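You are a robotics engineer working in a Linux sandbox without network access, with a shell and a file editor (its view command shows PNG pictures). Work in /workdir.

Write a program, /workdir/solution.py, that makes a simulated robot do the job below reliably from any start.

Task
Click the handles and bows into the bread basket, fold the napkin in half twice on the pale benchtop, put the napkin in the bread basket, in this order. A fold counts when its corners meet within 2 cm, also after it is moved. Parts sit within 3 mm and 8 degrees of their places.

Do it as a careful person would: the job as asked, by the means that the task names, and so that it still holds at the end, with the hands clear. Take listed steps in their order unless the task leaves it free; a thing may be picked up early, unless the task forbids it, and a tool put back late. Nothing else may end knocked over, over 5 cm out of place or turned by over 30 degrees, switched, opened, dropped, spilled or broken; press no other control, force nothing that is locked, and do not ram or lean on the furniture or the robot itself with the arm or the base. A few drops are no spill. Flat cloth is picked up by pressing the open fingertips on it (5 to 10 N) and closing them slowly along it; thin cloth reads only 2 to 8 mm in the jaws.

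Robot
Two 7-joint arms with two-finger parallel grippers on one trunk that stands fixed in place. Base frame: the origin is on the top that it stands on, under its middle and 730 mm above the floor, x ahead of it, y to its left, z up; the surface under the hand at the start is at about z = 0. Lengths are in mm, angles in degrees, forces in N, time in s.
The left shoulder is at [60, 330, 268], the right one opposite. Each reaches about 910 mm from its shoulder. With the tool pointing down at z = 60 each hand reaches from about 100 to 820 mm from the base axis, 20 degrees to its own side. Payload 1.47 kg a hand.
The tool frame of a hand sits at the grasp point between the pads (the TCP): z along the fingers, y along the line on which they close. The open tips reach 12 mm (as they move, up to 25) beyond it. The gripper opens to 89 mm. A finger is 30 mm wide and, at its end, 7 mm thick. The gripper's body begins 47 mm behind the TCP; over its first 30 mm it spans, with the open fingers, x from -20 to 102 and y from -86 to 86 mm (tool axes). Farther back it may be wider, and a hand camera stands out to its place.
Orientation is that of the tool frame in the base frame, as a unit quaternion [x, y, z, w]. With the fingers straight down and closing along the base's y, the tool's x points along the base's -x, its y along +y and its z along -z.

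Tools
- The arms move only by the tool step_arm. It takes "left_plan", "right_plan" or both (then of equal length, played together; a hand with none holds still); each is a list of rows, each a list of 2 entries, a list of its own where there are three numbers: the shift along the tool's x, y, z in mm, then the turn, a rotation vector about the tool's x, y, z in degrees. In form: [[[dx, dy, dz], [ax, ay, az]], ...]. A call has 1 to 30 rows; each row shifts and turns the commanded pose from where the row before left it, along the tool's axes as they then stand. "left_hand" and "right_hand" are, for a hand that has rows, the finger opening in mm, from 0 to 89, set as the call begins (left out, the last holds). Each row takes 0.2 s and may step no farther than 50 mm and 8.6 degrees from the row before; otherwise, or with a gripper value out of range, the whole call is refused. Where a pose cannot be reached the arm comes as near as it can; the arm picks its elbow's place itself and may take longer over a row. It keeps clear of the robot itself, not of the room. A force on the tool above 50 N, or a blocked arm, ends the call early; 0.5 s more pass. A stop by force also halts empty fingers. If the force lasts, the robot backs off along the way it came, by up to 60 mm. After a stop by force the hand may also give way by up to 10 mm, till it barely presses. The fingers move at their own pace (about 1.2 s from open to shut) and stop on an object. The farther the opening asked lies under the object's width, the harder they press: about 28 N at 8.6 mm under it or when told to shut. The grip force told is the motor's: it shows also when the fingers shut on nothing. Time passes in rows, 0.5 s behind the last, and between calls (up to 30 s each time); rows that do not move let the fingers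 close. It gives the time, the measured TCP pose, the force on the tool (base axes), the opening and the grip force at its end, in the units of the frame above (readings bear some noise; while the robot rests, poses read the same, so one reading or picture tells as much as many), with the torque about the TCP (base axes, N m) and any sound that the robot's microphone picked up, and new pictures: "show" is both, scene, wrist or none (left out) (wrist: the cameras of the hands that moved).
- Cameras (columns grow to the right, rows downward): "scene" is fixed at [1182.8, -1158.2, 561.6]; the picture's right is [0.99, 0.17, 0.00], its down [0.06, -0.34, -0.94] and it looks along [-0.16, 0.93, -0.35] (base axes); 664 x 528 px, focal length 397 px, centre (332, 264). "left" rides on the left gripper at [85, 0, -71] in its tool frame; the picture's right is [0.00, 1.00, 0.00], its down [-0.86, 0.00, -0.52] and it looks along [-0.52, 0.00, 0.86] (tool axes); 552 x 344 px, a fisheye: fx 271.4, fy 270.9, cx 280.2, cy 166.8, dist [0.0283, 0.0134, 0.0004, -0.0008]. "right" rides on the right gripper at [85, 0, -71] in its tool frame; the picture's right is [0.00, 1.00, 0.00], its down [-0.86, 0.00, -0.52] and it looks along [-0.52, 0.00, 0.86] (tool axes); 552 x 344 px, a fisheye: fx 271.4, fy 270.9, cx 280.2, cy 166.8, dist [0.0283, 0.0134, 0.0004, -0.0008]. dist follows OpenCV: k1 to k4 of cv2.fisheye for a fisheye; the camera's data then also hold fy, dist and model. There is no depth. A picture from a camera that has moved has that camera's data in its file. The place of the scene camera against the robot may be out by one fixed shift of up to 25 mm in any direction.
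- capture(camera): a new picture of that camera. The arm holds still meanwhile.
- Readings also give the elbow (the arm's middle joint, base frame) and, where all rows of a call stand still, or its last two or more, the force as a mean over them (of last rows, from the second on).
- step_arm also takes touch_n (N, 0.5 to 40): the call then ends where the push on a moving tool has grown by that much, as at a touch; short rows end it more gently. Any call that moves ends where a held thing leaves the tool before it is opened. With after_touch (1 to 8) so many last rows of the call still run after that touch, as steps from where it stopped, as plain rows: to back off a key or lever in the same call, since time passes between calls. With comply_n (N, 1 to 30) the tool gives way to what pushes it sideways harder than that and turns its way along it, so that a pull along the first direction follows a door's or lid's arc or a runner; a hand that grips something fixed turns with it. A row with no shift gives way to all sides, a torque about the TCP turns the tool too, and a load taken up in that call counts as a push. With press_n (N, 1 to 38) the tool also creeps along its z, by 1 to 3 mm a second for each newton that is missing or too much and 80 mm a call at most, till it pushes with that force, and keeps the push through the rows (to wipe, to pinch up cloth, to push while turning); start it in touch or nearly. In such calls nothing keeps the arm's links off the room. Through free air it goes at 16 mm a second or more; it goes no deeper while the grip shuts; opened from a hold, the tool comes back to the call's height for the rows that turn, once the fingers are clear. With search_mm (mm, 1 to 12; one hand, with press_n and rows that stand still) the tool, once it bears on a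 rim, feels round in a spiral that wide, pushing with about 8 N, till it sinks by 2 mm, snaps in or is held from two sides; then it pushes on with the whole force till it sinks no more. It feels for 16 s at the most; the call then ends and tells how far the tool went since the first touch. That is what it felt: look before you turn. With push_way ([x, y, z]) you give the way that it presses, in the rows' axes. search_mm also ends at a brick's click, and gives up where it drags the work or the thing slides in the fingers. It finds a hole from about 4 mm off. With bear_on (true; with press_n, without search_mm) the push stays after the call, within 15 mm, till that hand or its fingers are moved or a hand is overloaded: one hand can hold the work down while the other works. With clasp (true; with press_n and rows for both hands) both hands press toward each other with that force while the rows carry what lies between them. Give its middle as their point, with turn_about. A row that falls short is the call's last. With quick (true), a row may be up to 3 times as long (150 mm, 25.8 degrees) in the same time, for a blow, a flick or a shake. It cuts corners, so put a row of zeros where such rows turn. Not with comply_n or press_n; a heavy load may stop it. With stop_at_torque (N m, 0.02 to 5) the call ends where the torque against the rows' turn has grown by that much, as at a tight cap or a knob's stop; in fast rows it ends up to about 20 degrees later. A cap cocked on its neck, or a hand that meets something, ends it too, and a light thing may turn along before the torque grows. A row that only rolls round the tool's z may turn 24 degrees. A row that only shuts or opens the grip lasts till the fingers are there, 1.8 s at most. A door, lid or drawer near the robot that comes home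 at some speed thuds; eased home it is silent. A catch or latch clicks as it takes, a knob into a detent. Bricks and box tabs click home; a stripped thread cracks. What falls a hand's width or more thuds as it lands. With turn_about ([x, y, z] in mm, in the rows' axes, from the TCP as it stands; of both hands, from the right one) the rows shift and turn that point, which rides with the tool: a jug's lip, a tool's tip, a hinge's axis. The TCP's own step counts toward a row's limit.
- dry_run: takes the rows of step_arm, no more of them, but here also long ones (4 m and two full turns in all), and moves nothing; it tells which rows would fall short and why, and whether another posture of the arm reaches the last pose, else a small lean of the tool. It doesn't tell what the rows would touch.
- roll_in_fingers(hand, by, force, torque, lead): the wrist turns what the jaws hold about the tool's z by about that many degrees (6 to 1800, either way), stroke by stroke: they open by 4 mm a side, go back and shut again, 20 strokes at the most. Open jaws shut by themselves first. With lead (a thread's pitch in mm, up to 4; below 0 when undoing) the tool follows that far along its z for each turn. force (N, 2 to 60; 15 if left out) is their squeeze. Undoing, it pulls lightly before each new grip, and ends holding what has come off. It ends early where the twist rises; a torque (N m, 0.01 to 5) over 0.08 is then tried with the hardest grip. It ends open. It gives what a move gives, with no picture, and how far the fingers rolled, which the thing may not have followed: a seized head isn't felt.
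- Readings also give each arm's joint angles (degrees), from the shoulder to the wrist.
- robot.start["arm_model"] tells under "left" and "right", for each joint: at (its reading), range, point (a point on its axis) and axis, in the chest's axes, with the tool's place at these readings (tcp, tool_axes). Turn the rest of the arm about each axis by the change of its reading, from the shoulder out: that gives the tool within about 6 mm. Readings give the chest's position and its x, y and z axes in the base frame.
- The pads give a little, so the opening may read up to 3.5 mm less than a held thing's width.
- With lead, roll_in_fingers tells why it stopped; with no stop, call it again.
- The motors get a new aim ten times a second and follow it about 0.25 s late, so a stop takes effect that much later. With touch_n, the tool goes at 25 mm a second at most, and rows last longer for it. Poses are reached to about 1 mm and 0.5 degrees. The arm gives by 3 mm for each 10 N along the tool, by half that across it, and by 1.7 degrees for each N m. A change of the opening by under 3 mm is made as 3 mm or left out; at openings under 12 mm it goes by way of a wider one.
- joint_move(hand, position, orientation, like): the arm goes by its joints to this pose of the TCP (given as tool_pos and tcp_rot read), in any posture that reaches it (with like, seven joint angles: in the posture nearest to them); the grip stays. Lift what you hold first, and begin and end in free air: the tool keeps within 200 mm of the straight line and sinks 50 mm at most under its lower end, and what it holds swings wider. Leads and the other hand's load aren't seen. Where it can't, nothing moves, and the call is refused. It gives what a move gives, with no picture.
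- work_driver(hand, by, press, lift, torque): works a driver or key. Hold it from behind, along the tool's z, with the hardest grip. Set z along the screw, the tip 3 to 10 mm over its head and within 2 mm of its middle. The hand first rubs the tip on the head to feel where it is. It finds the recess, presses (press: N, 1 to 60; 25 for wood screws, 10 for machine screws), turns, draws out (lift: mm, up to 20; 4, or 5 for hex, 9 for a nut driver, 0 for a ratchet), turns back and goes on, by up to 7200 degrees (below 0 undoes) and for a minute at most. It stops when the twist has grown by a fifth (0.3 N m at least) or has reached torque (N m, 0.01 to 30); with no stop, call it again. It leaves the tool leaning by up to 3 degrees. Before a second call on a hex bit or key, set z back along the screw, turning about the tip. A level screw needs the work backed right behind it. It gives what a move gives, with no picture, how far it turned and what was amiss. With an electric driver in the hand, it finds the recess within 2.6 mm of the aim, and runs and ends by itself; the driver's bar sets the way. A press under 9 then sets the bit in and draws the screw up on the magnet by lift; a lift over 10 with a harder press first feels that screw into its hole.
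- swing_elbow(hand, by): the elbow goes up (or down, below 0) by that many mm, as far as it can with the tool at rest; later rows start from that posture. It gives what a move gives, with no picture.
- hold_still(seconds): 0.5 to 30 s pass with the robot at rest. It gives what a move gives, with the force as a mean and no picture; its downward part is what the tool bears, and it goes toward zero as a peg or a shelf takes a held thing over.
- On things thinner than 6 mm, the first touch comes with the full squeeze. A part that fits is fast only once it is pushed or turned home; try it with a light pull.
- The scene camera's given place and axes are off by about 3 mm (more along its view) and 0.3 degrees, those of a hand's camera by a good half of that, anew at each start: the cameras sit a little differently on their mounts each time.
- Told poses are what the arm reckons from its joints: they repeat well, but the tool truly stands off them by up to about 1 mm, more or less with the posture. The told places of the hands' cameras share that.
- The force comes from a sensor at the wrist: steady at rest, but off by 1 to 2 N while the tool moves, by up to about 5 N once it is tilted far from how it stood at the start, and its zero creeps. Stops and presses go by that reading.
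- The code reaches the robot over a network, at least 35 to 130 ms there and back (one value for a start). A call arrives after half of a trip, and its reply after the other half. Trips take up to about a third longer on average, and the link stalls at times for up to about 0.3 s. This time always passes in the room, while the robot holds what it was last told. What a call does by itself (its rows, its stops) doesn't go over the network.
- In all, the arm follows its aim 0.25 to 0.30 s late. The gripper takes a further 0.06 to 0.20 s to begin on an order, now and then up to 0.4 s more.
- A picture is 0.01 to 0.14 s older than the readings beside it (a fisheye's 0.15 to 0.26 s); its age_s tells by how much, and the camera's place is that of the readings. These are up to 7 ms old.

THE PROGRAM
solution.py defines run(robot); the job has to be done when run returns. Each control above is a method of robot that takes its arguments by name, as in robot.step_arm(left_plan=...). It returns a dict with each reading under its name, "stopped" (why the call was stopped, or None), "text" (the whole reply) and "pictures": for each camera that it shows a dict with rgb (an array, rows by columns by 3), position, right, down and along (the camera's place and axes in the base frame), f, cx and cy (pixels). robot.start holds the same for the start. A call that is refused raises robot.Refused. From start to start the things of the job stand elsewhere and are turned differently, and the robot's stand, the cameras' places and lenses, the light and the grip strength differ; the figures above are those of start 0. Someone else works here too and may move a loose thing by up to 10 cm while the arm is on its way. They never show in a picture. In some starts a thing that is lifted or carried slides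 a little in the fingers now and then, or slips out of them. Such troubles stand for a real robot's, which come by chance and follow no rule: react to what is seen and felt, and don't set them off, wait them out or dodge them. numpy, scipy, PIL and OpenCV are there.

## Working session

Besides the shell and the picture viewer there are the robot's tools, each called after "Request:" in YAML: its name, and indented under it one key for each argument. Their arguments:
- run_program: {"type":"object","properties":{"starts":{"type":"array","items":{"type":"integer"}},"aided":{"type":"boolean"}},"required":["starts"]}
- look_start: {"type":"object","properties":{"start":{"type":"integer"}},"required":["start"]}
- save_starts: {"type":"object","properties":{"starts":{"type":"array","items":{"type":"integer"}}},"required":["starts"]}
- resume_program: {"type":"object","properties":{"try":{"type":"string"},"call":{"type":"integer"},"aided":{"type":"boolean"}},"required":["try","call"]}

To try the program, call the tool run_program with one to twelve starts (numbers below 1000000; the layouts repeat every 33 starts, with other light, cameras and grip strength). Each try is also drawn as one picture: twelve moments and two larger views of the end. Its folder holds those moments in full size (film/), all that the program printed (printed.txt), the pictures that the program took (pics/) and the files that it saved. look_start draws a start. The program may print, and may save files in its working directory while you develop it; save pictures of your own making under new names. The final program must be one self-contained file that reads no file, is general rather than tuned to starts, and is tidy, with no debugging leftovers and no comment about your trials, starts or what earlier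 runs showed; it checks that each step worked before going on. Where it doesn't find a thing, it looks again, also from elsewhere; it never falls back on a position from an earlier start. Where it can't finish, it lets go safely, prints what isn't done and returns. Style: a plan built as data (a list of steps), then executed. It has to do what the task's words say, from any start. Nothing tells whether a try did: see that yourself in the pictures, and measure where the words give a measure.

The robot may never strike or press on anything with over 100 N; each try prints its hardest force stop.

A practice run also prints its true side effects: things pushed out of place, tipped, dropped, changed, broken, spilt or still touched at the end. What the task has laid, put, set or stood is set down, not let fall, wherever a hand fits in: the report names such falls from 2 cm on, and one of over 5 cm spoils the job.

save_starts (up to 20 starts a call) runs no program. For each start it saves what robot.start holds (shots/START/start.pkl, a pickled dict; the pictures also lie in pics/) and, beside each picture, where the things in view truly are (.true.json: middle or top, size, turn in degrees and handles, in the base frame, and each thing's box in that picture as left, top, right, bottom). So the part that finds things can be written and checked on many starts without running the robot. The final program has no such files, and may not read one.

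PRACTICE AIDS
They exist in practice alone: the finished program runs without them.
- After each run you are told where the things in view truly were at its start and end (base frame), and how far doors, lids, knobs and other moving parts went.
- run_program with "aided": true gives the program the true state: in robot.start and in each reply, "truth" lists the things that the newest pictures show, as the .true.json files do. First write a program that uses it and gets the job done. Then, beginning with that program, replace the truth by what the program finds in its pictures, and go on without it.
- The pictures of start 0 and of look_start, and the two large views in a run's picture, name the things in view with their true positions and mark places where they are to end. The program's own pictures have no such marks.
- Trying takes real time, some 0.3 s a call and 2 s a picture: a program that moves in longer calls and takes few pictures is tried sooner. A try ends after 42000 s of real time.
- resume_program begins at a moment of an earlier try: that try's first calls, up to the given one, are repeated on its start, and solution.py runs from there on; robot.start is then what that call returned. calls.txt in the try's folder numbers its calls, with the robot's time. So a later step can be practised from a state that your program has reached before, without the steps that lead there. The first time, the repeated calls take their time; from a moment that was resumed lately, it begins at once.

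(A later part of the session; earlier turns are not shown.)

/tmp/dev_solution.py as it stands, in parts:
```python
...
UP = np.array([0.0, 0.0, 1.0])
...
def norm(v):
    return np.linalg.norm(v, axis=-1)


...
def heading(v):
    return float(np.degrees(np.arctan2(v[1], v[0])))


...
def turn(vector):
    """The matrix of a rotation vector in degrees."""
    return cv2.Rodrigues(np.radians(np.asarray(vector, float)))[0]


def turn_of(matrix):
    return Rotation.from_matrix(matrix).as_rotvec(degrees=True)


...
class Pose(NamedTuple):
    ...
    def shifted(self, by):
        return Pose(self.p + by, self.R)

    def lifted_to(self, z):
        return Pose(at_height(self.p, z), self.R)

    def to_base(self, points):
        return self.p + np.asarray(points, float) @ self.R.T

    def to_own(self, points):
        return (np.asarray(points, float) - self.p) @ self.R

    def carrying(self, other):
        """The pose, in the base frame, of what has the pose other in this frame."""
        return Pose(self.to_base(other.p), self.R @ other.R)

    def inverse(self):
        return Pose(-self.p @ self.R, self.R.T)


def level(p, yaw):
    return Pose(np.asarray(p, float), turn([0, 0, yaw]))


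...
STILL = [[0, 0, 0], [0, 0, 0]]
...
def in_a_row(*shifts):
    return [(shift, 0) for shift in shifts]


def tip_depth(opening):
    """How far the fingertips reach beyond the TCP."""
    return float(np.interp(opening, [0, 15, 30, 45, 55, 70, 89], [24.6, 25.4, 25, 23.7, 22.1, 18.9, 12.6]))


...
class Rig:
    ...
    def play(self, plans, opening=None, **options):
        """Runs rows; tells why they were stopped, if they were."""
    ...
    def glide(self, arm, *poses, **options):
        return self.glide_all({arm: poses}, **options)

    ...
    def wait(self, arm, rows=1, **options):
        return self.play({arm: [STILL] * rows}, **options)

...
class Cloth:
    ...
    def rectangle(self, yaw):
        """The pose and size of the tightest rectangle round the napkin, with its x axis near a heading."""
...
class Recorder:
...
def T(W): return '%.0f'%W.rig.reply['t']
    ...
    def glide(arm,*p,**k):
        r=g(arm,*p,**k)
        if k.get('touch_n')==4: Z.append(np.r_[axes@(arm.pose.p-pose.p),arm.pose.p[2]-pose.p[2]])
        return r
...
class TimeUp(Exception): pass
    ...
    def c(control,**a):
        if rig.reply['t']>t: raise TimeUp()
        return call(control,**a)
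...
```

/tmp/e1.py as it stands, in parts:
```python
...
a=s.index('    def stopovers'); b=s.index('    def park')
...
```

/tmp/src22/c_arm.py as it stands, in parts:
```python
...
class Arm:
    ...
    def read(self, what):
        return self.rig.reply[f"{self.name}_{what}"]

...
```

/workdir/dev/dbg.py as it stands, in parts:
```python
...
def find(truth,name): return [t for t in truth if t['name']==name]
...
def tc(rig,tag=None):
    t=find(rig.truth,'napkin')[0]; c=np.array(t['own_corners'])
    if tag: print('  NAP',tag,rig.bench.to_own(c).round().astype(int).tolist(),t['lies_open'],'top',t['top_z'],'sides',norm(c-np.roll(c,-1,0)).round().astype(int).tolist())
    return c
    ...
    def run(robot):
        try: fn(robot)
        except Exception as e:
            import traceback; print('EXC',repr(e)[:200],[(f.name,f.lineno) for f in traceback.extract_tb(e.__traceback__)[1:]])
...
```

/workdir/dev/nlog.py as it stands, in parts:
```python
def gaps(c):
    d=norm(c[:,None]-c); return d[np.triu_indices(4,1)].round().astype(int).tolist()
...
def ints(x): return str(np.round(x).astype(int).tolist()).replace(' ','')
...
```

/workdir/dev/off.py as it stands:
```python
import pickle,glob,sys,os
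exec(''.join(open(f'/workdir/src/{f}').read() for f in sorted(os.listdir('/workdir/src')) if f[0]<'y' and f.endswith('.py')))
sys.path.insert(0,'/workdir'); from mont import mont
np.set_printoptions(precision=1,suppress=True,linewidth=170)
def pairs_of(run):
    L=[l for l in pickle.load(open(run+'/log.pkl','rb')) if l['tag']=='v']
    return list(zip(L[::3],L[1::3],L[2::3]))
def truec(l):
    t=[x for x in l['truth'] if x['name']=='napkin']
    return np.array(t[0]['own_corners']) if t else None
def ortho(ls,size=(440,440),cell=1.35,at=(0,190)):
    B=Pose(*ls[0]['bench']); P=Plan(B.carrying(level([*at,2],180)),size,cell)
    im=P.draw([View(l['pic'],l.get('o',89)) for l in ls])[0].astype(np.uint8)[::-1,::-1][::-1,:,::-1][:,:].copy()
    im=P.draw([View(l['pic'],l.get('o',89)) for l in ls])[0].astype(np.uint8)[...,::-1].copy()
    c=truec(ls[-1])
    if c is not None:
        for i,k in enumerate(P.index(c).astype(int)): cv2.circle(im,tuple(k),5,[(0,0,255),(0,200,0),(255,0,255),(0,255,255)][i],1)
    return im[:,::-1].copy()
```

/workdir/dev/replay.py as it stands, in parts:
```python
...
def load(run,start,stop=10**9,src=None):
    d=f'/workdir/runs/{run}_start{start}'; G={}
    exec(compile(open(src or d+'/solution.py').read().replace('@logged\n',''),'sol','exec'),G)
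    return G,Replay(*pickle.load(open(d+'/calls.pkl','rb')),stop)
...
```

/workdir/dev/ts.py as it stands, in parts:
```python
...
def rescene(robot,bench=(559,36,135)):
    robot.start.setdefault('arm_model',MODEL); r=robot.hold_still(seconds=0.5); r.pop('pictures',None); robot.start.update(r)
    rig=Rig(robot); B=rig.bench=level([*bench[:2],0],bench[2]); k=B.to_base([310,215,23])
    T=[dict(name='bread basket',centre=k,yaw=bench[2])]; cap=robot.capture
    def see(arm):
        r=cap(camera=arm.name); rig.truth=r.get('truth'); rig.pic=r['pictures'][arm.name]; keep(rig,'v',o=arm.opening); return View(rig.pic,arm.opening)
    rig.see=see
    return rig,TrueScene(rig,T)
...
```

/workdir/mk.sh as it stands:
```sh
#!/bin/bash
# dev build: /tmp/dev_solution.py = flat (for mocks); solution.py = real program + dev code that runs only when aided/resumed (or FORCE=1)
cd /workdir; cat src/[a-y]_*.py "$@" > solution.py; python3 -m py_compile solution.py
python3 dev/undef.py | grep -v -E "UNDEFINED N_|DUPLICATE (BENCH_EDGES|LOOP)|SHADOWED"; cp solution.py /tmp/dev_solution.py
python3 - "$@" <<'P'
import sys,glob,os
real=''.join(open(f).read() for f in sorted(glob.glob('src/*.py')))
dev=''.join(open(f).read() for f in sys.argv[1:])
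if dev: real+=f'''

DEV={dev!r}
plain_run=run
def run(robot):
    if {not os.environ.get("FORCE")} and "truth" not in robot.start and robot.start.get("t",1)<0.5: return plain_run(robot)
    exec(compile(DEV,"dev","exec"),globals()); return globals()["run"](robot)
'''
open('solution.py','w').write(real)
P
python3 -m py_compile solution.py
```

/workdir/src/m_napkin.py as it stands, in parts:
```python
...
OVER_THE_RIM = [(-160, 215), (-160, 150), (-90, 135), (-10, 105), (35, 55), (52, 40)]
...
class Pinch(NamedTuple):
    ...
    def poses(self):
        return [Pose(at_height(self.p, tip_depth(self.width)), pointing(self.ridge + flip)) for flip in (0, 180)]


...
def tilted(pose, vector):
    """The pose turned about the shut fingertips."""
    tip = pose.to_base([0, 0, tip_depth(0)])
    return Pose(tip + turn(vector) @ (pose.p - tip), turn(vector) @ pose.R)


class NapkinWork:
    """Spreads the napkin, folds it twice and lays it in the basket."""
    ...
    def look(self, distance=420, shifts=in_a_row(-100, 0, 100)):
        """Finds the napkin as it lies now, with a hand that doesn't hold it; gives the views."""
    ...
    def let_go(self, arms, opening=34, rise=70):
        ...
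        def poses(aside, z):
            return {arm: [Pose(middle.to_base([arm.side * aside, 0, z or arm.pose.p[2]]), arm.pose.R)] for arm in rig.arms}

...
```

```bash
cd /workdir; cat /tmp/calls.py | cut -c1-250; python3 /tmp/calls.py 127 116 1136 1170 | cut -c1-220
```

```text
exec(open('/workdir/dev/off.py').read())
run,s,t0,t1=sys.argv[1],sys.argv[2],float(sys.argv[3]),float(sys.argv[4])
st,C=pickle.load(open(f'/workdir/runs/{run}_start{s}/calls.pkl','rb')); B=Pose(*[l for l in pickle.load(open(f'/workdir/runs/{run}_start{s}/log.pkl','rb')) if l['bench']][3]['bench'])
t=0
for i,(n,a,r) in enumerate(C):
    if isinstance(r,dict) and 't' in r: t=r['t']
    if t0<=t<=t1 and n not in('capture','dry_run'):
        if isinstance(r,str): print(i,n,'REFUSED',r[:100]); continue
        hs=[h for h in('left','right') if h+'_plan' in a or a.get('hand')==h]
        o=f'{i} {t:.1f} {n} '+str({k:v for k,v in a.items() if k in('touch_n','press_n','left_hand','right_hand')})
        for h in hs:
            R=Rotation.from_quat(r[h+'_tcp_rot']).as_matrix()
            o+=f" {h[0]}{B.to_own(r[h+'_tool_pos']).round(1).tolist()} lean{tilt(-R[:,2]):.0f} yaw{wrap(heading(R[:,1])-heading(B.R[:,0])):.1f} F{np.round(r[h+'_ft_force']).astype(int).tolist()} o{r[h+'_opening']}"
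            if len(sys.argv)>5: o+=f" q{np.round(r[h+'_joint angles']).astype(int).tolist()}"
        print(o.replace(', ',',').replace("'",''),(r['stopped'] or '')[:70])
708 1136.5 step_arm {right_hand: 0.0} r[-91.9,119.3,235.8] lean18 yaw-150.0 F[0,0,0] o0.0 
710 1140.2 joint_move {} r[-1117.5,262.8,280.1] lean0 yaw110.1 F[0,0,0] o0.0 
711 1143.3 joint_move {} l[-10.4,151.9,189.8] lean0 yaw-88.7 F[0,-1,0] o0.0 
713 1144.9 step_arm {left_hand: 58.0} l[-11.6,151.0,56.6] lean0 yaw-88.3 F[0,-1,0] o58.0 
714 1145.7 step_arm {left_hand: 58.0} l[-11.6,150.9,56.8] lean0 yaw-88.3 F[0,-1,0] o58.0 
715 1148.1 step_arm {touch_n: 4} l[-10.4,151.7,23.6] lean0 yaw-88.4 F[0,-1,2] o58.0 stopped in row 9 (left hand): the force on the tool changed by as much
716 1149.4 step_arm {press_n: 7} l[-10.9,150.0,22.8] lean0 yaw-88.3 F[1,1,6] o58.8 
717 1151.6 step_arm {left_hand: 0.0,press_n: 7} l[-11.4,149.6,27.1] lean0 yaw-88.4 F[2,-1,7] o6.0 
718 1152.6 step_arm {} l[-10.4,151.7,33.7] lean0 yaw-88.3 F[0,-1,0] o6.0 
719 1159.2 step_arm {} l[251.0,74.8,210.1] lean0 yaw-89.2 F[0,0,0] o6.0 
720 1161.5 step_arm {} l[292.2,62.7,148.0] lean0 yaw-89.2 F[0,0,0] o6.0 
721 1162.7 step_arm {} l[292.2,62.6,148.2] lean0 yaw-89.2 F[0,0,0] o6.0 
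723 1167.1 step_arm {} l[288.9,274.7,40.1] lean0 yaw-89.2 F[0,0,1] o6.0 
725 1168.8 step_arm {left_hand: 34.0} l[288.6,274.7,40.1] lean0 yaw-89.2 F[0,0,0] o34.0 
```

```bash
cd /workdir; python3 - <<'E'
exec(open('/workdir/dev/off.py').read())
C=[c for c in pickle.load(open('checks127.pkl','rb')) if c['start']=='116']
B=Pose(*C[0]['wide'][0]['bench']); K=Pose(*C[1]['basket']); print(B.p,heading(B.R[:,0]),B.to_own(K.p),heading(K.R[:,0])-heading(B.R[:,0]))
E
sed -n 1,31p dev/dbg.py | cut -c1-200; sed -n 52,70p dev/dbg.py | cut -c1-200; cat dev/ts.py | cut -c1-200 | head -30; sed -n 1,30p dev/plog.py | cut -c1-200; grep -n "class Rig" -A26 src/c_arm.py | cut -c1-160
```

```text
[523.8 233.5   0. ] 90.0422750865913 [304.5 222.8   0. ] 0.9217202191132401
# ---- dev helpers
import pickle, time
np.set_printoptions(precision=1,suppress=True,linewidth=170)
def extra(l):
    return [x[:200] for x in l['text'].split('\n') if not x.startswith(('left_','right_','t:','chest')) and 'joints allow' not in x and 'stops so far' not in x]
def say(arm,tag=''):
    l=arm.rig.reply
    print(tag,arm.name[0],'t',l['t'],'p',arm.pose.p,'F',arm.force,'o',arm.opening,'g',arm.read('gripper_force'),extra(l) or '')
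def true_bench(truth):
    t=[t for t in truth if t['name']=='pale benchtop'][0]
    f=level(t['top'],t['yaw']); return level(f.to_base([0,-400,0]),t['yaw'])
def find(truth,name): return [t for t in truth if t['name']==name]
def true_basket(truth):
    t=[t for t in truth if t['name']=='bread basket' and 'centre' in t][0]
    return level(at_height(t['centre'],0),t['yaw'])
def nap(rig,cam='scene',tag='',quiet=False):
    for c in [cam,'scene','right','left']:
        T=rig.robot.capture(camera=c)['truth']; t=find(T,'napkin')
        if t: break
    t=t[0]; c=np.array(t['own_corners'])
    if not quiet: print('  NAP',tag,rig.bench.to_own(c).round().astype(int).tolist(),'open',t['lies_open'],'top',t['top_z'],'sides',norm(c-np.roll(c,-1,0)).round().astype(int).tolist())
    return c
def lookdown(rig,target,h=430,arms=None,alone=True):
    best=None
    for arm in arms or rig.arms:
        for y in range(0,360,30):
            R=pointing(y,-31); c=np.array([target[0],target[1],h])+way(y)*h*0.25
            P=Pose(c-R@[85,0,-71],R); s=arm.strain(P)
            if best is None or s<best[0]: best=(s,arm,P)
    rig.travel(best[1],best[2],alone=alone); return best[1]
MODEL={'left': {'at': [27.25, 6.54, 11.41, 88.71, -1.3, 84.89, -141.3], 'range': [[-175.0, 175.0], [-116.0, 118.0], [-175.0, 175.0], [-3.0, 181.0], [-175.0, 175.0], [-95.0, 178.0], [-175.0, 175.0]], '
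_call=Rig.call; QUIET=False
def _loud(self,control,**a):
    r=_call(self,control,**a)
    if r['stopped'] and not (a.get('touch_n') and 'as was asked' in str(r['stopped'])) and 'it sank and bears' not in str(r['stopped']) and not (QUIET and 'left the tool' in r['stopped']): print('   !
    return r
Rig.call=_loud
def guarded(fn):
    def run(robot):
        try: fn(robot)
        except Exception as e:
            import traceback; print('EXC',repr(e)[:200],[(f.name,f.lineno) for f in traceback.extract_tb(e.__traceback__)[1:]])
    return run
def cs(rig,tag,cam='left'):
    for c in (cam,'scene'):
        r=rig.robot.capture(camera=c); t=find(r['truth'],'napkin')
        if t: break
    c=rig.bench.to_own(np.array(t[0]['own_corners']))
    print(f'  {tag:8s}',str(c.round().astype(int).tolist()).replace(' ',''),'tips',[str(rig.bench.to_own(a.pose.to_base([0,0,25])).round().astype(int).tolist()).replace(' ','')+f'o{a.opening}' for a i
    return c
class TrueScene:
    def __init__(self,rig,T,handles=False):
        self.rig=rig; self.basket=true_basket(T) if any('centre' in t for t in find(T,'bread basket')) else rig.bench.carrying(level([310,215,0],0)); b=find(T,'handle board'); self.board=level(at_heig
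        self.napkin_at=np.array(find(T,'napkin')[0]['centre'],float) if find(T,'napkin') else rig.bench.to_base([0,330,0]); self.yaw=heading(rig.bench.R[:,0]); self.area=rig.bench
        k=self.basket
        self.boxes=[Box(self.board.lifted_to(11),(130,60,11))]+[Box(k.carrying(level(turn([0,0,a])@[117.5,0,23],a)),(7.5,125,23)) for a in(0,90,180,270)]
        self.boxes+=[Box(k.carrying(level([x,0,73],0)),(7,47,28)) for x in(-117.5,117.5)]+[Box(k.carrying(level([0,117.5,54],0)),(95,11,9))]
        rig.boxes=self.boxes
    def forget_heap(self): pass
    def find_basket(self): pass
    def places(self,*f): return [at_height(p,0) for p in f]+list(self.rig.bench.to_base(LOOKOUTS))
    def basket_gap(self,p): return np.abs(self.basket.to_own(p)[...,:2]).max(-1)-125
def fullstart(robot):
    rig=Rig(robot); T=robot.start['truth']; rig.bench=true_bench(T); import sys; sys.stdout=open('log.txt','w',buffering=1)
    cap=robot.capture
    def see(arm):
        r=cap(camera=arm.name); rig.truth=r.get('truth'); rig.pic=r['pictures'][arm.name]; keep(rig,'v',o=arm.opening); return View(rig.pic,arm.opening)
    rig.see=see
    return rig,TrueScene(rig,T)
def which(rig,p):
    if not find(rig.truth,"napkin"): return "?"
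    c=tc(rig); d=apart(c,p); return f'c{d.argmin()}:{d.min():.0f}'
def rescene(robot,bench=(559,36,135)):
    robot.start.setdefault('arm_model',MODEL); r=robot.hold_still(seconds=0.5); r.pop('pictures',None); robot.start.update(r)
    rig=Rig(robot); B=rig.bench=level([*bench[:2],0],bench[2]); k=B.to_base([310,215,23])
    T=[dict(name='bread basket',centre=k,yaw=bench[2])]; cap=robot.capture
    def see(arm):
        r=cap(camera=arm.name); rig.truth=r.get('truth'); rig.pic=r['pictures'][arm.name]; keep(rig,'v',o=arm.opening); return View(rig.pic,arm.opening)
    rig.see=see
    return rig,TrueScene(rig,T)
# ---- dev logging for real-scene runs
import sys
TRUTH={}
def _see(self,arm):
    r=self.robot.capture(camera=arm.name); self.truth=r.get('truth') or []; self.pic=r['pictures'][arm.name]
    for n in {t['name'] for t in self.truth}: TRUTH[n]=[t for t in self.truth if t['name']==n]
    LOG.append(dict(tag=TAG[0],pic=self.pic,truth=self.truth,t=self.reply['t'],bench=tuple(self.bench) if self.bench else None,o=arm.opening,arm=arm.name,tool=tuple(arm.pose),mount=tuple(arm.mount)))
    return View(self.pic,arm.opening,arm.mount)
Rig.see=_see; TAG=['']; OUT={}
def I(v): return str(np.round(v).astype(int).tolist()).replace(' ','')
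def F(v): return str(np.round(np.asarray(v,float),1).tolist()).replace(' ','')
def err(name,pose,period=360):
    ts=[t for t in TRUTH.get(name,[]) if 'centre' in t]
    if not ts: return '?'
    t=min(ts,key=lambda t:apart(t['centre'],pose.p)); return F(pose.to_own(t['centre'])[:2])+'y%.1f'%wrap(t['yaw']-heading(pose.R[:,0]),period)
def berr(b):
    ts=TRUTH.get('twine bow',[])
    if not ts: return '?'
    c=b.to_base([0,0,-9.5]); t=min(ts,key=lambda t:norm(t['centre']-c))
    return 't%.0f(%d) d%s y%.0f'%(tilt(b.R[:,2]),t['tilt'],F(t['centre']-c),wrap(t['yaw']-heading(b.R[:,0]),180))
CALLS=[]
class Recorder:
    def __init__(self,robot): self.robot,self.start,self.Refused=robot,robot.start,robot.Refused
    def __getattr__(self,name):
        def f(**a):
            try: r=getattr(self.robot,name)(**a)
            except self.Refused as e: CALLS.append((name,a,str(e))); raise
            CALLS.append((name,a,r)); return r
        return f
def logged(fn):
185:class Rig:
186-    """Moves the two arms and keeps the newest readings."""
187-
188-    def __init__(self, robot):
189-        self.robot, self.reply, self.bench = robot, robot.start, None
190-        self.boxes, self.snapped = [], False      # what stands on the bench; whether a click has been heard
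191-        self.looks, self.vain_looks = [], []      # the targets and headings of this try's looks, and of those of failed tries
192-        self.flip_cost = 0                        # of turning a wrist over, which takes room from the other hand
193-        self.losses = []                          # the places under the hands when things left them, the latest first
194-        chest = Pose(np.array(robot.start["chest position"]), np.transpose(robot.start["chest axes"]))
195-        self.arms = [Arm(self, name, robot.start["arm_model"][name], chest) for name in ("left", "right")]
196-
197-    def other(self, arm):
198-        return self.arms[1 - self.arms.index(arm)]
199-
200-    def call(self, control, **args):
201-        try:
202-            self.reply = getattr(self.robot, control)(**args)
203-        except self.robot.Refused as refusal:
204-            raise Setback(f"{control} was refused: {refusal}") from None
205-        self.snapped |= "heard: snap" in self.reply["text"]
206-        if "left the tool" in str(self.reply["stopped"]):
207-            self.losses[:0] = [at_height(arm.pose.p, 0) for arm in self.arms if not arm.parked]
208-        return self.reply
209-
210-    def clearance(self, arm, q):
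211-        """How far a posture keeps from the other arm as that stands."""
```

```bash
cd /workdir; cat > dev/t1.py <<'E'
STATES={116:dict(bench=(523.8,233.5,90.04),basket=(304.5,222.8,.9),nose=(-11.2,178.7,1.7),order=[2,3,0,1],arm=0,hem=1)}
def transfer(robot,st=116,inset=27,s=0,ang=0,w=58,push=7,slide=0,steps=1,lean=0,ease=None,path=None,tip=0,tag='',pre=None,open_to=34,pics=True):
    S=STATES[st]; rig,_=rescene(robot,S['bench']); B=rig.bench; arm=rig.arms[S['arm']]; N=NapkinWork(_); shots=[]
    nose=B.carrying(level([*S['nose'][:2],0],S['nose'][2])); K=B.carrying(level([*S['basket'][:2],0],S['basket'][2])); first=[]
    def snap(name):
        r=robot.capture(camera=arm.name); c=B.to_own(np.array(find(r['truth'],'napkin')[0]['own_corners']))[S['order']]; shots.append(r['pictures'][arm.name]['rgb'])
        print(name,ints(c),max(gaps(c)),arm.opening)
    p=nose.to_base([s*S['hem'],-inset,0]); pose=min(Pinch(p,heading(nose.R[:,0])+ang,w).poses(),key=lambda P: norm(turn_of(P.R.T@turn([0,0,ang])@arm.pose.R)))
    pose=tilted(pose,lean*nose.R[:,0]); y=pose.R[:,1]*np.sign(pose.R[:,1]@(nose.to_base([0,-80,0])-p))
    rig.glide(arm,pose.shifted(25*UP),opening=w)
    if pre: pre(rig,arm,pose,nose,snap)
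    else:
        rig.glide(arm,pose.lifted_to(tip_depth(w)-8),stride=5,touch_n=4); rig.wait(arm,4,press_n=push)
        for k in range(steps):
            rig.play({arm:[[(arm.pose.R.T@(y*slide/steps)).round(2).tolist(),[0,0,0]],STILL] if slide else [STILL]*2},opening=w*(1-(k+1)/steps),press_n=push)
        rig.glide(arm,arm.pose.shifted((7+0.3*push)*UP))
    snap('pinched')
    grip=nose.inverse().carrying(pose); R=K.R@grip.R; x=grip.p[0]-15*grip.R[0,0]*(s==0)
    on=[pose.lifted_to(190)]+[Pose(K.to_base([x,v,z]),R) for v,z in path or OVER_THE_RIM]
    if tip: on[-1]=tilted(on[-1],tip*K.R[:,0]); on[-2]=tilted(on[-2],tip/2*K.R[:,0])
    rig.glide(arm,on[0].lifted_to(100),stride=15); snap('half')
    rig.glide(arm,*on[:2],stride=15); snap('hang')
    rig.glide(arm,on[2],stride=15); rig.wait(arm,3); rig.glide(arm,*on[3:],stride=15); snap('landed')
    N.let_go([arm],open_to,rise=110); snap('free')
    cv2.imwrite('z.png',np.vstack([np.hstack(shots[:2]),np.hstack(shots[-2:])])[...,::-1])
E
cat > tx.sh <<'E'
#!/bin/bash
cd /workdir; printf '@guarded\ndef run(robot): transfer(robot,%s)\n' "$1" > /tmp/tx.py; ./mk.sh dev/dbg.py dev/ts.py dev/nlog.py dev/t1.py /tmp/tx.py; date
E
chmod +x tx.sh; ./tx.sh "st=116"; grep -n "def turn_of" src/*.py; grep -n "^STILL" src/*.py
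```

```text
checked
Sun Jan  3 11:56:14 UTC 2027
src/b_geom.py:46:def turn_of(matrix):
src/c_arm.py:3:STILL = [[0, 0, 0], [0, 0, 0]]
```

Request:
resume_program:
  try: "127_start116"
  call: 705
  aided: true

```text
start 116: the program ran to its end; ended at 1140 s after 18 calls; force stops 0; side effects: none; picture: runs/128_start116/film.png
truly, at the start (base frame, mm): rope handle middle [399.0, -200.0, 44.0], turned 99.0 degrees; rope handle middle [392.0, -151.0, 44.0], turned 99.0 degrees; twine bow middle [305.0, 10.0, 19.0], turned 176.0 degrees; twine bow middle [409.0, -37.0, 25.0], turned 99.0 degrees; twine bow middle [418.0, 35.0, 19.0], turned 180.0 degrees; napkin middle [253.0, 190.0, 14.0], its own corners [[396.0, 155.0, 1.0], [322.0, 159.0, 1.0], [102.0, 259.0, 1.0], [259.0, 126.0, 1.0]], 31% lying open; pale benchtop top [120.0, 230.0, 0.0], turned 90.0 degrees; bread basket top [305.0, 540.0, 5.0], turned 90.0 degrees; handle board middle [382.0, -92.0, 11.0], turned 99.0 degrees; bread basket middle [305.0, 540.0, 23.0], turned 90.0 degrees
truly, at the end (base frame, mm): rope handle middle [300.0, 418.0, 68.0], turned 90.0 degrees; rope handle middle [301.0, 653.0, 68.0], turned 90.0 degrees; twine bow middle [183.0, 466.0, 49.0], turned -90.0 degrees; twine bow middle [183.0, 606.0, 49.0], turned 91.0 degrees; twine bow middle [183.0, 536.0, 49.0], turned -91.0 degrees; napkin middle [308.0, 258.0, 5.0], its own corners [[265.0, 401.0, 14.0], [243.0, 397.0, 14.0], [368.0, 123.0, 3.0], [369.0, 121.0, 3.0]], 33% lying open; pale benchtop top [120.0, 230.0, 0.0], turned 90.0 degrees; bread basket top [300.0, 536.0, 5.0], turned 90.0 degrees; bread basket middle [300.0, 536.0, 23.0], turned 90.0 degrees; winder base middle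 [-165.0, 595.0, 37.0], turned 90.0 degrees
pinched [[-110,156,3],[-112,155,3],[168,259,14],[164,281,14]] 304 0.0
half [[-110,156,3],[-112,155,3],[168,259,14],[164,281,14]] 304 0.0
hang [[-110,156,3],[-112,155,3],[168,259,14],[164,281,14]] 304 0.0
landed [[-110,156,3],[-112,155,3],[168,259,14],[164,281,14]] 304 0.0
free [[-110,156,3],[-112,155,3],[168,259,14],[164,281,14]] 304 34.0
```

```bash
cd /workdir; for r in 116 117 118; do for d in runs/${r}_*; do echo $d $(grep -h -B3 -E "done: spread" $d/log.txt $d/printed.txt 2>/dev/null | grep -o -E "NAP t[0-9]+" | head -1); done; done | tr '\n' ';'; echo; tail -3 runs/057_start17/calls.txt; sed -n '113,116p' runs/057_start17/calls.txt; cat runs/111_start17/printed.txt | cut -c1-200; sed -n '140,146p' runs/111_start17/calls.txt
```

```text
runs/116_start101 NAP t180;runs/116_start103 NAP t680;runs/116_start104 NAP t587;runs/116_start106 NAP t248;runs/116_start113 NAP t342;runs/116_start117;runs/116_start118;runs/116_start119;runs/116_start129;runs/116_start142 NAP t226;runs/116_start149 NAP t238;runs/116_start99;runs/117_start103;runs/117_start113;runs/117_start117;runs/117_start119;runs/118_start100;runs/118_start105;runs/118_start107;runs/118_start110;runs/118_start111;runs/118_start121;runs/118_start127;runs/118_start131;runs/118_start136;runs/118_start146 NAP t1026;runs/118_start150;runs/118_start162 NAP t1039;
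163 296.9 s capture
164 298.5 s step_arm
165 298.6 s capture
113 205.0 s capture
114 206.8 s step_arm
115 206.9 s capture
116 211.5 s joint_move
ok True
stage    [[-146,-4,5],[144,0,2],[143,1,1],[-142,1,3]] max 290 13.5 14.4
stage    [[-128,-10,4],[130,4,2],[130,5,1],[-124,-5,2]] max 258 3.9 2.4
lifted   [[-8,-7,37],[8,3,39],[4,3,40],[-5,-1,39]] max 19 3.9 2.4
taut     [[-9,-7,37],[7,4,39],[3,3,40],[-6,0,38]] max 20 3.9 2.4
[-3.6 -0.1 -0.5] [ 3.  -0.1  0.2]
laid     [[-33,-8,8],[-24,1,2],[-22,-1,4],[-31,-5,5]] max 14 3.9 2.7
   !! step_arm 257.2 stopped in row 1 (left hand): the arm was blocked (arm near the other arm); the commanded pose is now the measured one
free     [[-35,-9,7],[-24,0,2],[-23,-1,4],[-32,-5,5]] max 14 33.9 33.6
140 250.1 s step_arm
141 254.4 s step_arm
142 254.5 s capture
143 256.6 s step_arm
144 257.2 s step_arm
145 257.3 s capture
```

```bash
cd /workdir; cat > dev/t0.py <<'E'
@guarded
def run(robot):
    rig,sc=rescene(robot,(520,230,90)); N=NapkinWork(sc); B=rig.bench
    print([(ints(B.to_own(a.pose.p)),round(heading(a.pose.R[:,0])-90),a.opening) for a in rig.arms])
    sc.napkin_at=B.to_base([30,100,0]); N.look(330,in_a_row(-60,60)); sq,size=N.cloth.rectangle(sc.yaw); print(B.to_own(sq.p),heading(sq.R[:,0])-90,size); tc(rig,'sq')
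    print([(t['name'],B.to_own(t.get('centre',t.get('top'))),t['yaw']) for t in robot.capture(camera='scene')['truth'] if 'basket' in t['name']])
    cv2.imwrite('z.png',rig.pic['rgb'][...,::-1])
E
./mk.sh dev/dbg.py dev/ts.py dev/nlog.py dev/t0.py
```

```text
checked
```

Request:
resume_program:
  try: "111_start17"
  call: 145
  aided: true

```text
refused: try: one of 127_start112, 127_start108, 127_start101, 127_start116, 127_start169, 127_start113, 127_start109, 127_start119, 127_start105, 127_start104, 127_start106, 128_start116
```

```bash
cd /workdir; cat > /tmp/hp.py <<'E'
exec(open('/workdir/dev/off.py').read())
T=[]
for s,ns in ((101,[164]),(109,[209]),(116,[126,190]),(119,[132,196]),(169,[201])):
    L=pickle.load(open(f'/workdir/runs/127_start{s}/log.pkl','rb'))
    for n in ns: T.append((s,L[n-1],L[n]))
pickle.dump(T,open('/workdir/hang127.pkl','wb'))
def cr(l): return cv2.resize(l['pic']['rgb'][110:344,150:410,::-1],None,fx=1.5,fy=1.5,interpolation=cv2.INTER_CUBIC)
a=[cr(t[1]) for t in T]; b=[cr(t[2]) for t in T]; z=np.zeros_like(a[0]); a.append(z); b.append(z)
cv2.imwrite('/tmp/hp.png',np.vstack([np.hstack(a[:4]),np.hstack(b[:4]),np.hstack(a[4:]),np.hstack(b[4:])]))
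E
python3 /tmp/hp.py
```

```text
(no output)
```

View /tmp/hp.png

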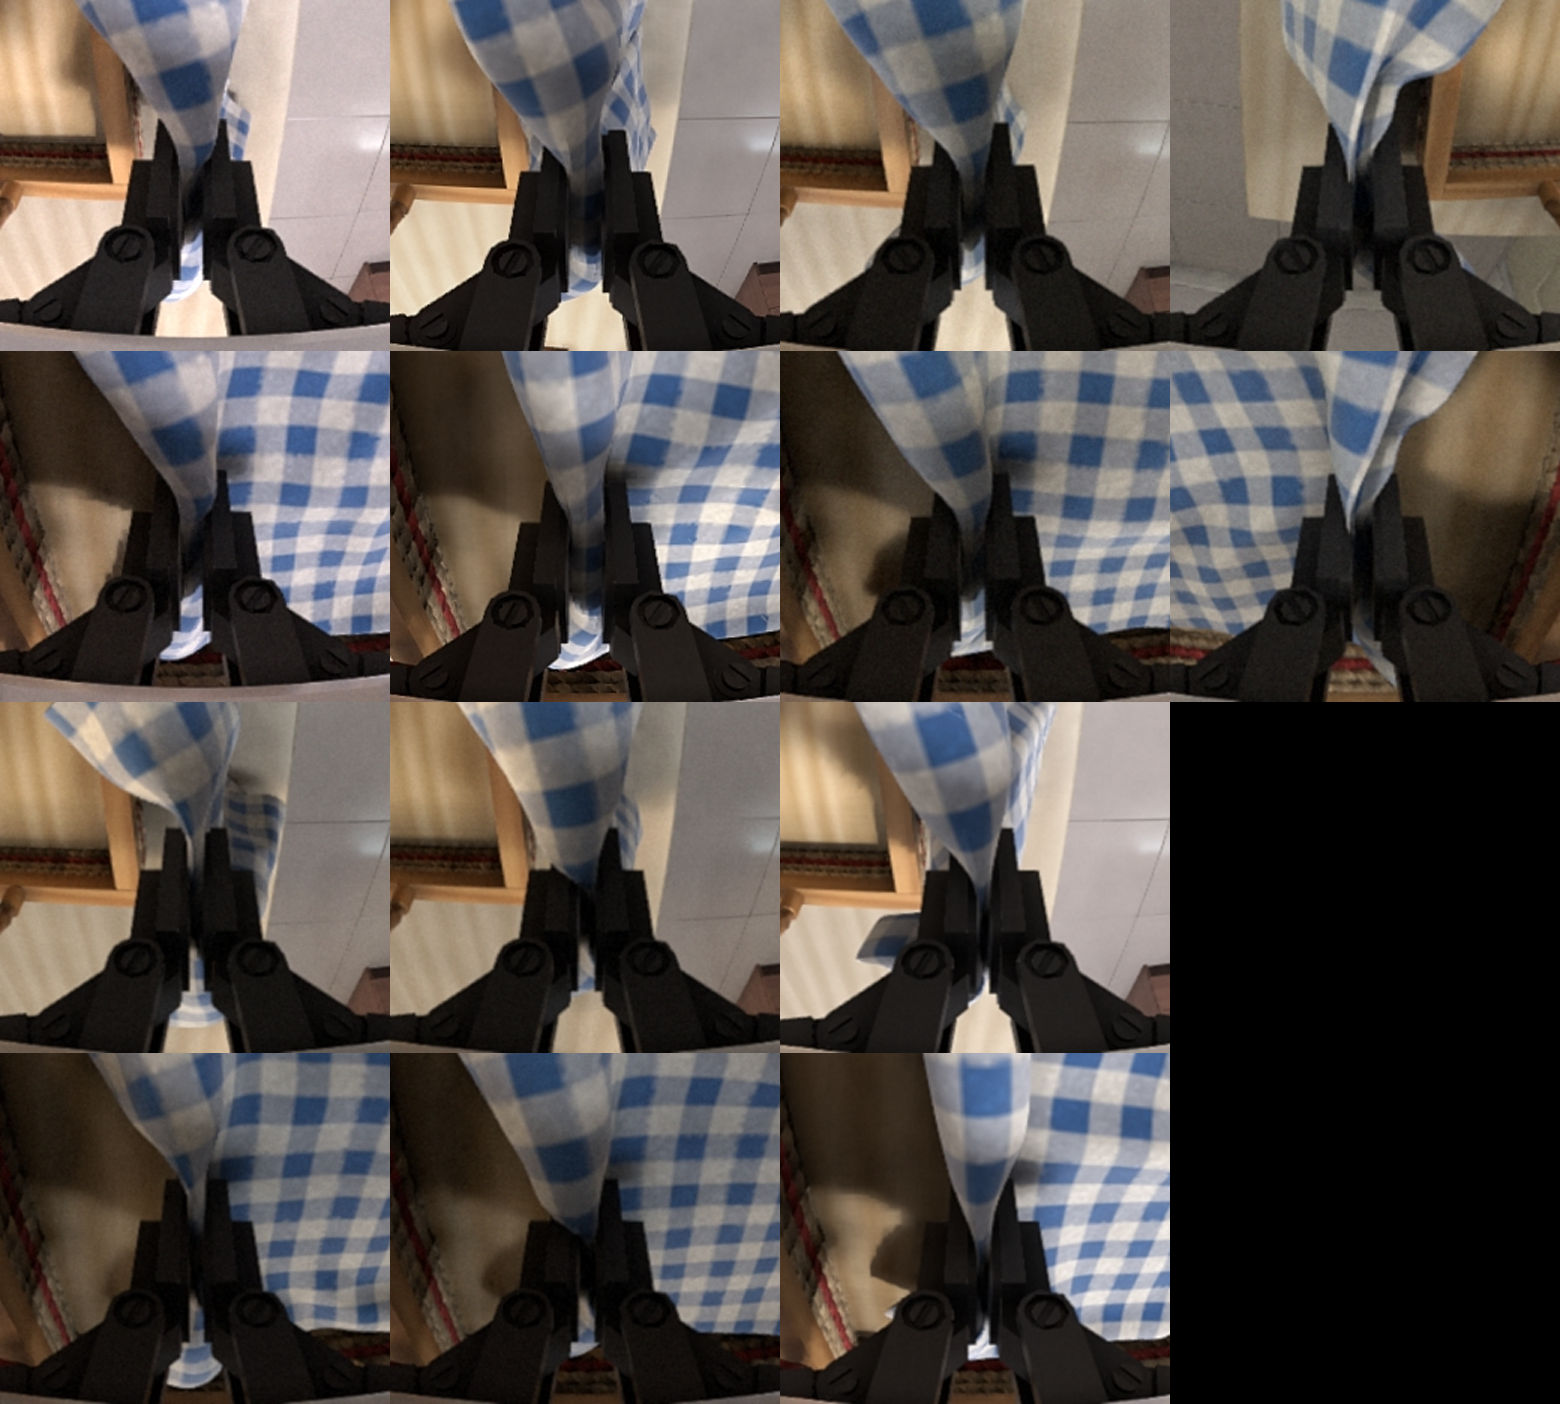

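```bash
cd /workdir; paste <(awk '{print $1,$2,$4}' runs/127_start116/calls.txt | head -705) <(awk '{print $2}' runs/128_start116/calls.txt | head -705) | awk '{d=$2-$4; if (NR%45==0 || (d-p>0.9||p-d>0.9)) printf "%s:%s:%.1f ", $1,$2,d; p=d}' | cut -c1-1500; ls runs/128_start116 runs/128_start116/film | tr '\n' ' '; ls runs/128_start116/pics | wc -l
```

```text
45:93.7:0.0 90:157.7:0.0 135:225.1:0.0 180:283.7:0.0 225:354.1:0.0 270:419.6:0.0 312:496.1:4.5 315:498.6:4.6 317:503.6:6.4 360:569.6:6.0 373:592.5:6.8 405:655.2:5.8 442:704.9:8.1 448:717.3:12.3 450:722.2:12.2 484:777.1:14.5 495:801.0:14.4 540:860.0:15.0 554:885.4:18.7 585:934.9:20.4 592:947.7:24.5 598:960.7:29.1 627:1016.7:31.5 630:1020.6:31.5 664:1074.7:31.8 675:1096.5:31.7 
runs/128_start116: calls.txt film film.png pics printed.txt solution.py z.png  runs/128_start116/film: 00_0s.png 01_39s.png 02_91s.png 03_130s.png 04_181s.png 05_262s.png 06_404s.png 07_564s.png 08_698s.png 09_820s.png 10_1011s.png 11_1140s.png 10
```

```bash
cd /workdir; python3 - <<'E'
import pickle
st,C=pickle.load(open('runs/127_start116/calls.pkl','rb')); k=0; t=0
for n,a,r in C:
    if isinstance(r,str): print(k,t,n,r[:110])
    else: k+=1; t=r.get('t',t)
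    if t>1150: break
E
paste <(awk '{print $1,$2,$4}' runs/127_start116/calls.txt | head -705) <(awk '{print $2}' runs/128_start116/calls.txt | head -705) | awk '{d=$2-$4; if ((d-p>0.25||p-d>0.25)) printf "%s:%s:%s:%.1f ", $1,$2,$3,d-p; p=d}' | cut -c1-900
```

```text
309 486.2 joint_move it found no way there; nothing moved
309 486.2 joint_move it found no way there; nothing moved
309 486.2 joint_move it found no way there; nothing moved
309 486.2 joint_move it found no way there; nothing moved
309 486.2 joint_move it found no way there; nothing moved
310 489.6 joint_move it found no way there; nothing moved
310 489.6 joint_move it found no way there; nothing moved
316 498.6 joint_move it found no way there; nothing moved
322 511.9 joint_move it found no way there; nothing moved
310:489.6:joint_move:0.8 312:496.1:joint_move:3.8 317:503.6:joint_move:1.8 318:508.8:joint_move:-0.5 348:552.0:step_arm:0.6 357:560.7:step_arm:-0.6 366:578.5:step_arm:-0.8 373:592.5:joint_move:1.6 374:593.4:step_arm:-0.9 407:659.2:step_arm:-0.5 411:662.2:step_arm:0.3 424:678.4:joint_move:-0.7 425:679.3:step_arm:-0.8 442:704.9:step_arm:3.5 448:717.3:step_arm:4.3 454:733.3:step_arm:-0.3 460:744.0:step_arm:-0.6 464:747.7:step_arm:0.7 466:749.8:joint_move:-0.8 467:750.8:step_arm:-0.7 476:763.4:joint_move:-0.8 478:765.6:step_arm:0.8 484:777.1:step_arm:4.1 504:816.2:joint_move:0.6 523:839.8:joint_move:-0.6 524:840.7:step_arm:-0.9 526:843.0:step_arm:0.8 554:885.4:step_arm:3.5 561:903.7:step_arm:0.7 592:947.7:step_arm:4.1 593:949.2:step_arm:0.5 598:960.7:step_arm:4.0 610:984.0:joint_move:-0.8 621:1003.2:joint_move:0.3 623:1007.0:step_arm:-0.7 626:1010.9:step_arm:-0.6 627:1016.7:step_arm:4.1 632:
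```

```bash
cd /workdir; python3 - <<'E'
import pickle
for s,T in ((119,1250),(113,1090),(108,1430),(101,1610),(169,1830)):
    st,C=pickle.load(open(f'runs/127_start{s}/calls.pkl','rb')); k=0; t=0; R=[]
    for n,a,r in C:
        if isinstance(r,str): R.append(t)
        else: k+=1; t=r.get('t',t)
        if t>T: break
    print(s,sorted(set(R)))
E
awk '$2>1232 && $2<1252' runs/127_start119/calls.txt | tr '\n' ';'; awk '$2>1600 && $2<1620' runs/127_start101/calls.txt | tr '\n' ';'
```

```text
119 [315.8, 317.4, 318.6, 320.9, 322.8, 324.2, 484.5, 486.1, 488.6, 490.5, 492.7, 494.7, 498.8, 503.7, 505.1, 507.1, 509.3, 510.6, 512.0, 750.4]
113 [283.6, 293.6, 295.4, 396.4, 398.4, 546.4, 550.6, 607.0, 620.1, 621.8, 623.6]
108 [111.2, 269.3, 573.1, 574.5, 576.9, 578.2, 579.5, 581.7, 601.4, 602.8, 605.2, 606.5, 607.8, 609.9]
101 [308.1]
169 [645.8, 876.7, 878.4, 879.6, 881.8, 883.6, 885.2, 1376.5, 1378.4, 1379.8, 1381.1, 1383.2, 1385.3]
768 1233.4 s step_arm;769 1234.4 s step_arm;770 1234.5 s capture;771 1236.0 s step_arm;772 1236.1 s capture;773 1238.1 s joint_move;774 1238.2 s dry_run;775 1239.8 s step_arm;776 1240.5 s step_arm;777 1242.9 s step_arm;778 1244.3 s step_arm;779 1246.8 s step_arm;780 1248.3 s step_arm;972 1601.2 s joint_move;973 1602.2 s step_arm;974 1602.3 s capture;975 1603.9 s step_arm;976 1604.0 s capture;977 1607.2 s joint_move;978 1607.2 s dry_run;979 1608.9 s step_arm;980 1609.7 s step_arm;981 1612.0 s step_arm;982 1613.5 s step_arm;983 1616.3 s step_arm;984 1617.3 s step_arm;
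```

```bash
cd /workdir; sed -n '/NAPKIN/,$p' runs/127_start160/log.txt | head -22 | cut -c1-200; echo; grep -B9 "has left the fingers" runs/127_start104/log.txt runs/127_start106/log.txt runs/127_start101/log.txt runs/127_start119/log.txt runs/127_start169/log.txt -h | grep -v -E "==|seen" | cut -c1-170
```

```text
NAPKIN 697.8 [[567,150,0],[98,614,0],[19,0,0],[314,224,0]]
  NAP t706 n83 [[-73,157,1],[-50,223,1],[59,432,1],[-95,293,1]] d[70,305,137,235,83,207] area 0.31 rect [121,289]
   seen [('c2:4', 0.98), ('c3:2', 0.96), ('c0:1', 0.89), ('c0:67', 0.84)] None
   sw the left hand can't reach [ 239. -242.  190.] [-117.0, 23.0, -4.0, 78.0, 1.0, 79.0, -1.0]
   sw the left arm finds no way to [ 190. -193.  190.] [-103.0, 25.0, -22.0, 77.0, 8.0, 61.0, 100.0]
   pinch 32 [('r', 'c3:28', '[-68,298]', 0.0)]
   let go [('r', 0.0, 0)]
   pinch 40 [('r', 'c3:28', '[-68,298]', 2.2)]
   pinch 32 [('l', 'c2:26', '[34,425]', 2.2)]
   pair span 163 [0, 0] [2.2, 2.2]
   taut 163>163 [2.2, 2.2]
   hung span 157 [2.2, 2.2] t791
   let go [('l', 2.2, 2)]
   == hang_by_pair
  NAP t802 n88 [[-22,70,6],[-37,51,1],[121,286,1],[-75,326,29]] d[25,259,262,283,279,202] area 0.47 rect [187,274]
   seen [('c1:5', 0.97), ('c1:152', 0.95)] None
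   pinch 32 [('l', 'c0:13', '[-33,76]', 1.4)]
   pair span 214 [0, 90] [1.4, 2.2]
   taut 214>245 [1.4, 2.2]
   hung span 242 [1.4, 2.2] t834
   let go [('r', 2.2, 4)]
   == hang_on

  NAP t1439 n165 [[-159,305,7],[130,269,30],[164,40,1],[-143,37,9]] d[292,418,268,234,359,307] area 0.89 rect [313,281]
   let go [('l', 1.6, 0)]
  NAP t1463 n171 [[-158,304,7],[137,283,18],[164,40,1],[-143,37,9]] d[297,417,268,245,373,307] area 0.91 rect [313,282]
   pinch 32 [('l', 'c2:49', '[149,87]', 2.0)]
   pinch 32 [('r', 'c3:55', '[-128,90]', 1.6)]
   pair span 277 [0, 0] [2.0, 1.6]
setback (spread the napkin): the napkin has left the fingers
--
   taut 265>275 [1.9, 1.9]
   hung span 273 [1.9, 1.9] t1325
   let go [('l', 1.9, 0), ('r', 1.9, 0)]
  NAP t1349 n159 [[157,237,5],[154,26,7],[-156,32,1],[-153,243,2]] d[210,374,310,310,376,211] area 0.88 rect [315,263]
   pinch 32 [('l', 'c1:58', '[138,83]', 1.6)]
   pinch 32 [('r', 'c2:52', '[-144,83]', 1.9)]
   pair span 282 [0, 0] [1.6, 1.9]
setback (spread the napkin): the napkin has left the fingers
--
   landed t1990 n208 [[93,-10,1],[-85,32,1],[-96,324,14],[125,249,3]] d[183,384,261,292,302,234]
   let go [('r', 2.0, 0)]
  NAP t2010 n214 [[98,-11,2],[-81,30,1],[-96,324,14],[125,249,3]] d[184,387,261,295,301,234] area 0.84 rect [271,314]
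   pinch 32 [('r', 'c2:28', '[-113,302]', 3.7)]
   pinch 32 [('l', 'c1:36', '[-116,38]', 1.7)]
   pair span 264 [0, -180] [1.7, 3.7]
   !! step_arm 2060.1 stopped in row 9 (right hand): the held thing left the tool; the commanded pose is now the measured one
setback (spread the napkin): the napkin has left the fingers
--
  NAP t1834 n206 [[375,150,7],[363,149,13],[366,160,11],[372,149,6]] d[13,14,3,12,11,13] area 0.27 rect [166,159]
   pinch 32 [('r', 'c2:51', '[334,200]', 2.0)]
  NAP t1877 n209 [[9,101,1],[44,147,1],[-61,303,4],[47,122,1]] d[58,214,43,188,25,211] area 0.31 rect [184,191]
   pinch 32 [('l', 'c0:26', '[17,126]', 2.4)]
   pair span 214 [0, 90] [2.4, 2.0]
   !! step_arm 1908.5 stopped in row 10 (left hand): the held thing left the tool; the commanded pose is now the measured one
setback (spread the napkin): the napkin has left the fingers
--
  FOLD2 22 False t1184 n136
setback (fold it in half again): again
  NAP t1197 n139 [[71,17,1],[50,22,2],[57,23,1],[69,23,2]] d[22,15,6,7,19,12] area 0.28 rect [171,161]
   pinch 32 [('r', 'c2:44', '[54,67]', 2.5)]
   pinch 32 [('l', 'c2:44', '[54,67]', 2.2)]
   pair span 150 [-180, 90] [2.2, 2.5]
   !! step_arm 1249.4 stopped in row 15 (left hand): the held thing left the tool; the commanded pose is now the measured one
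setback (spread the napkin): the napkin has left the fingers
```

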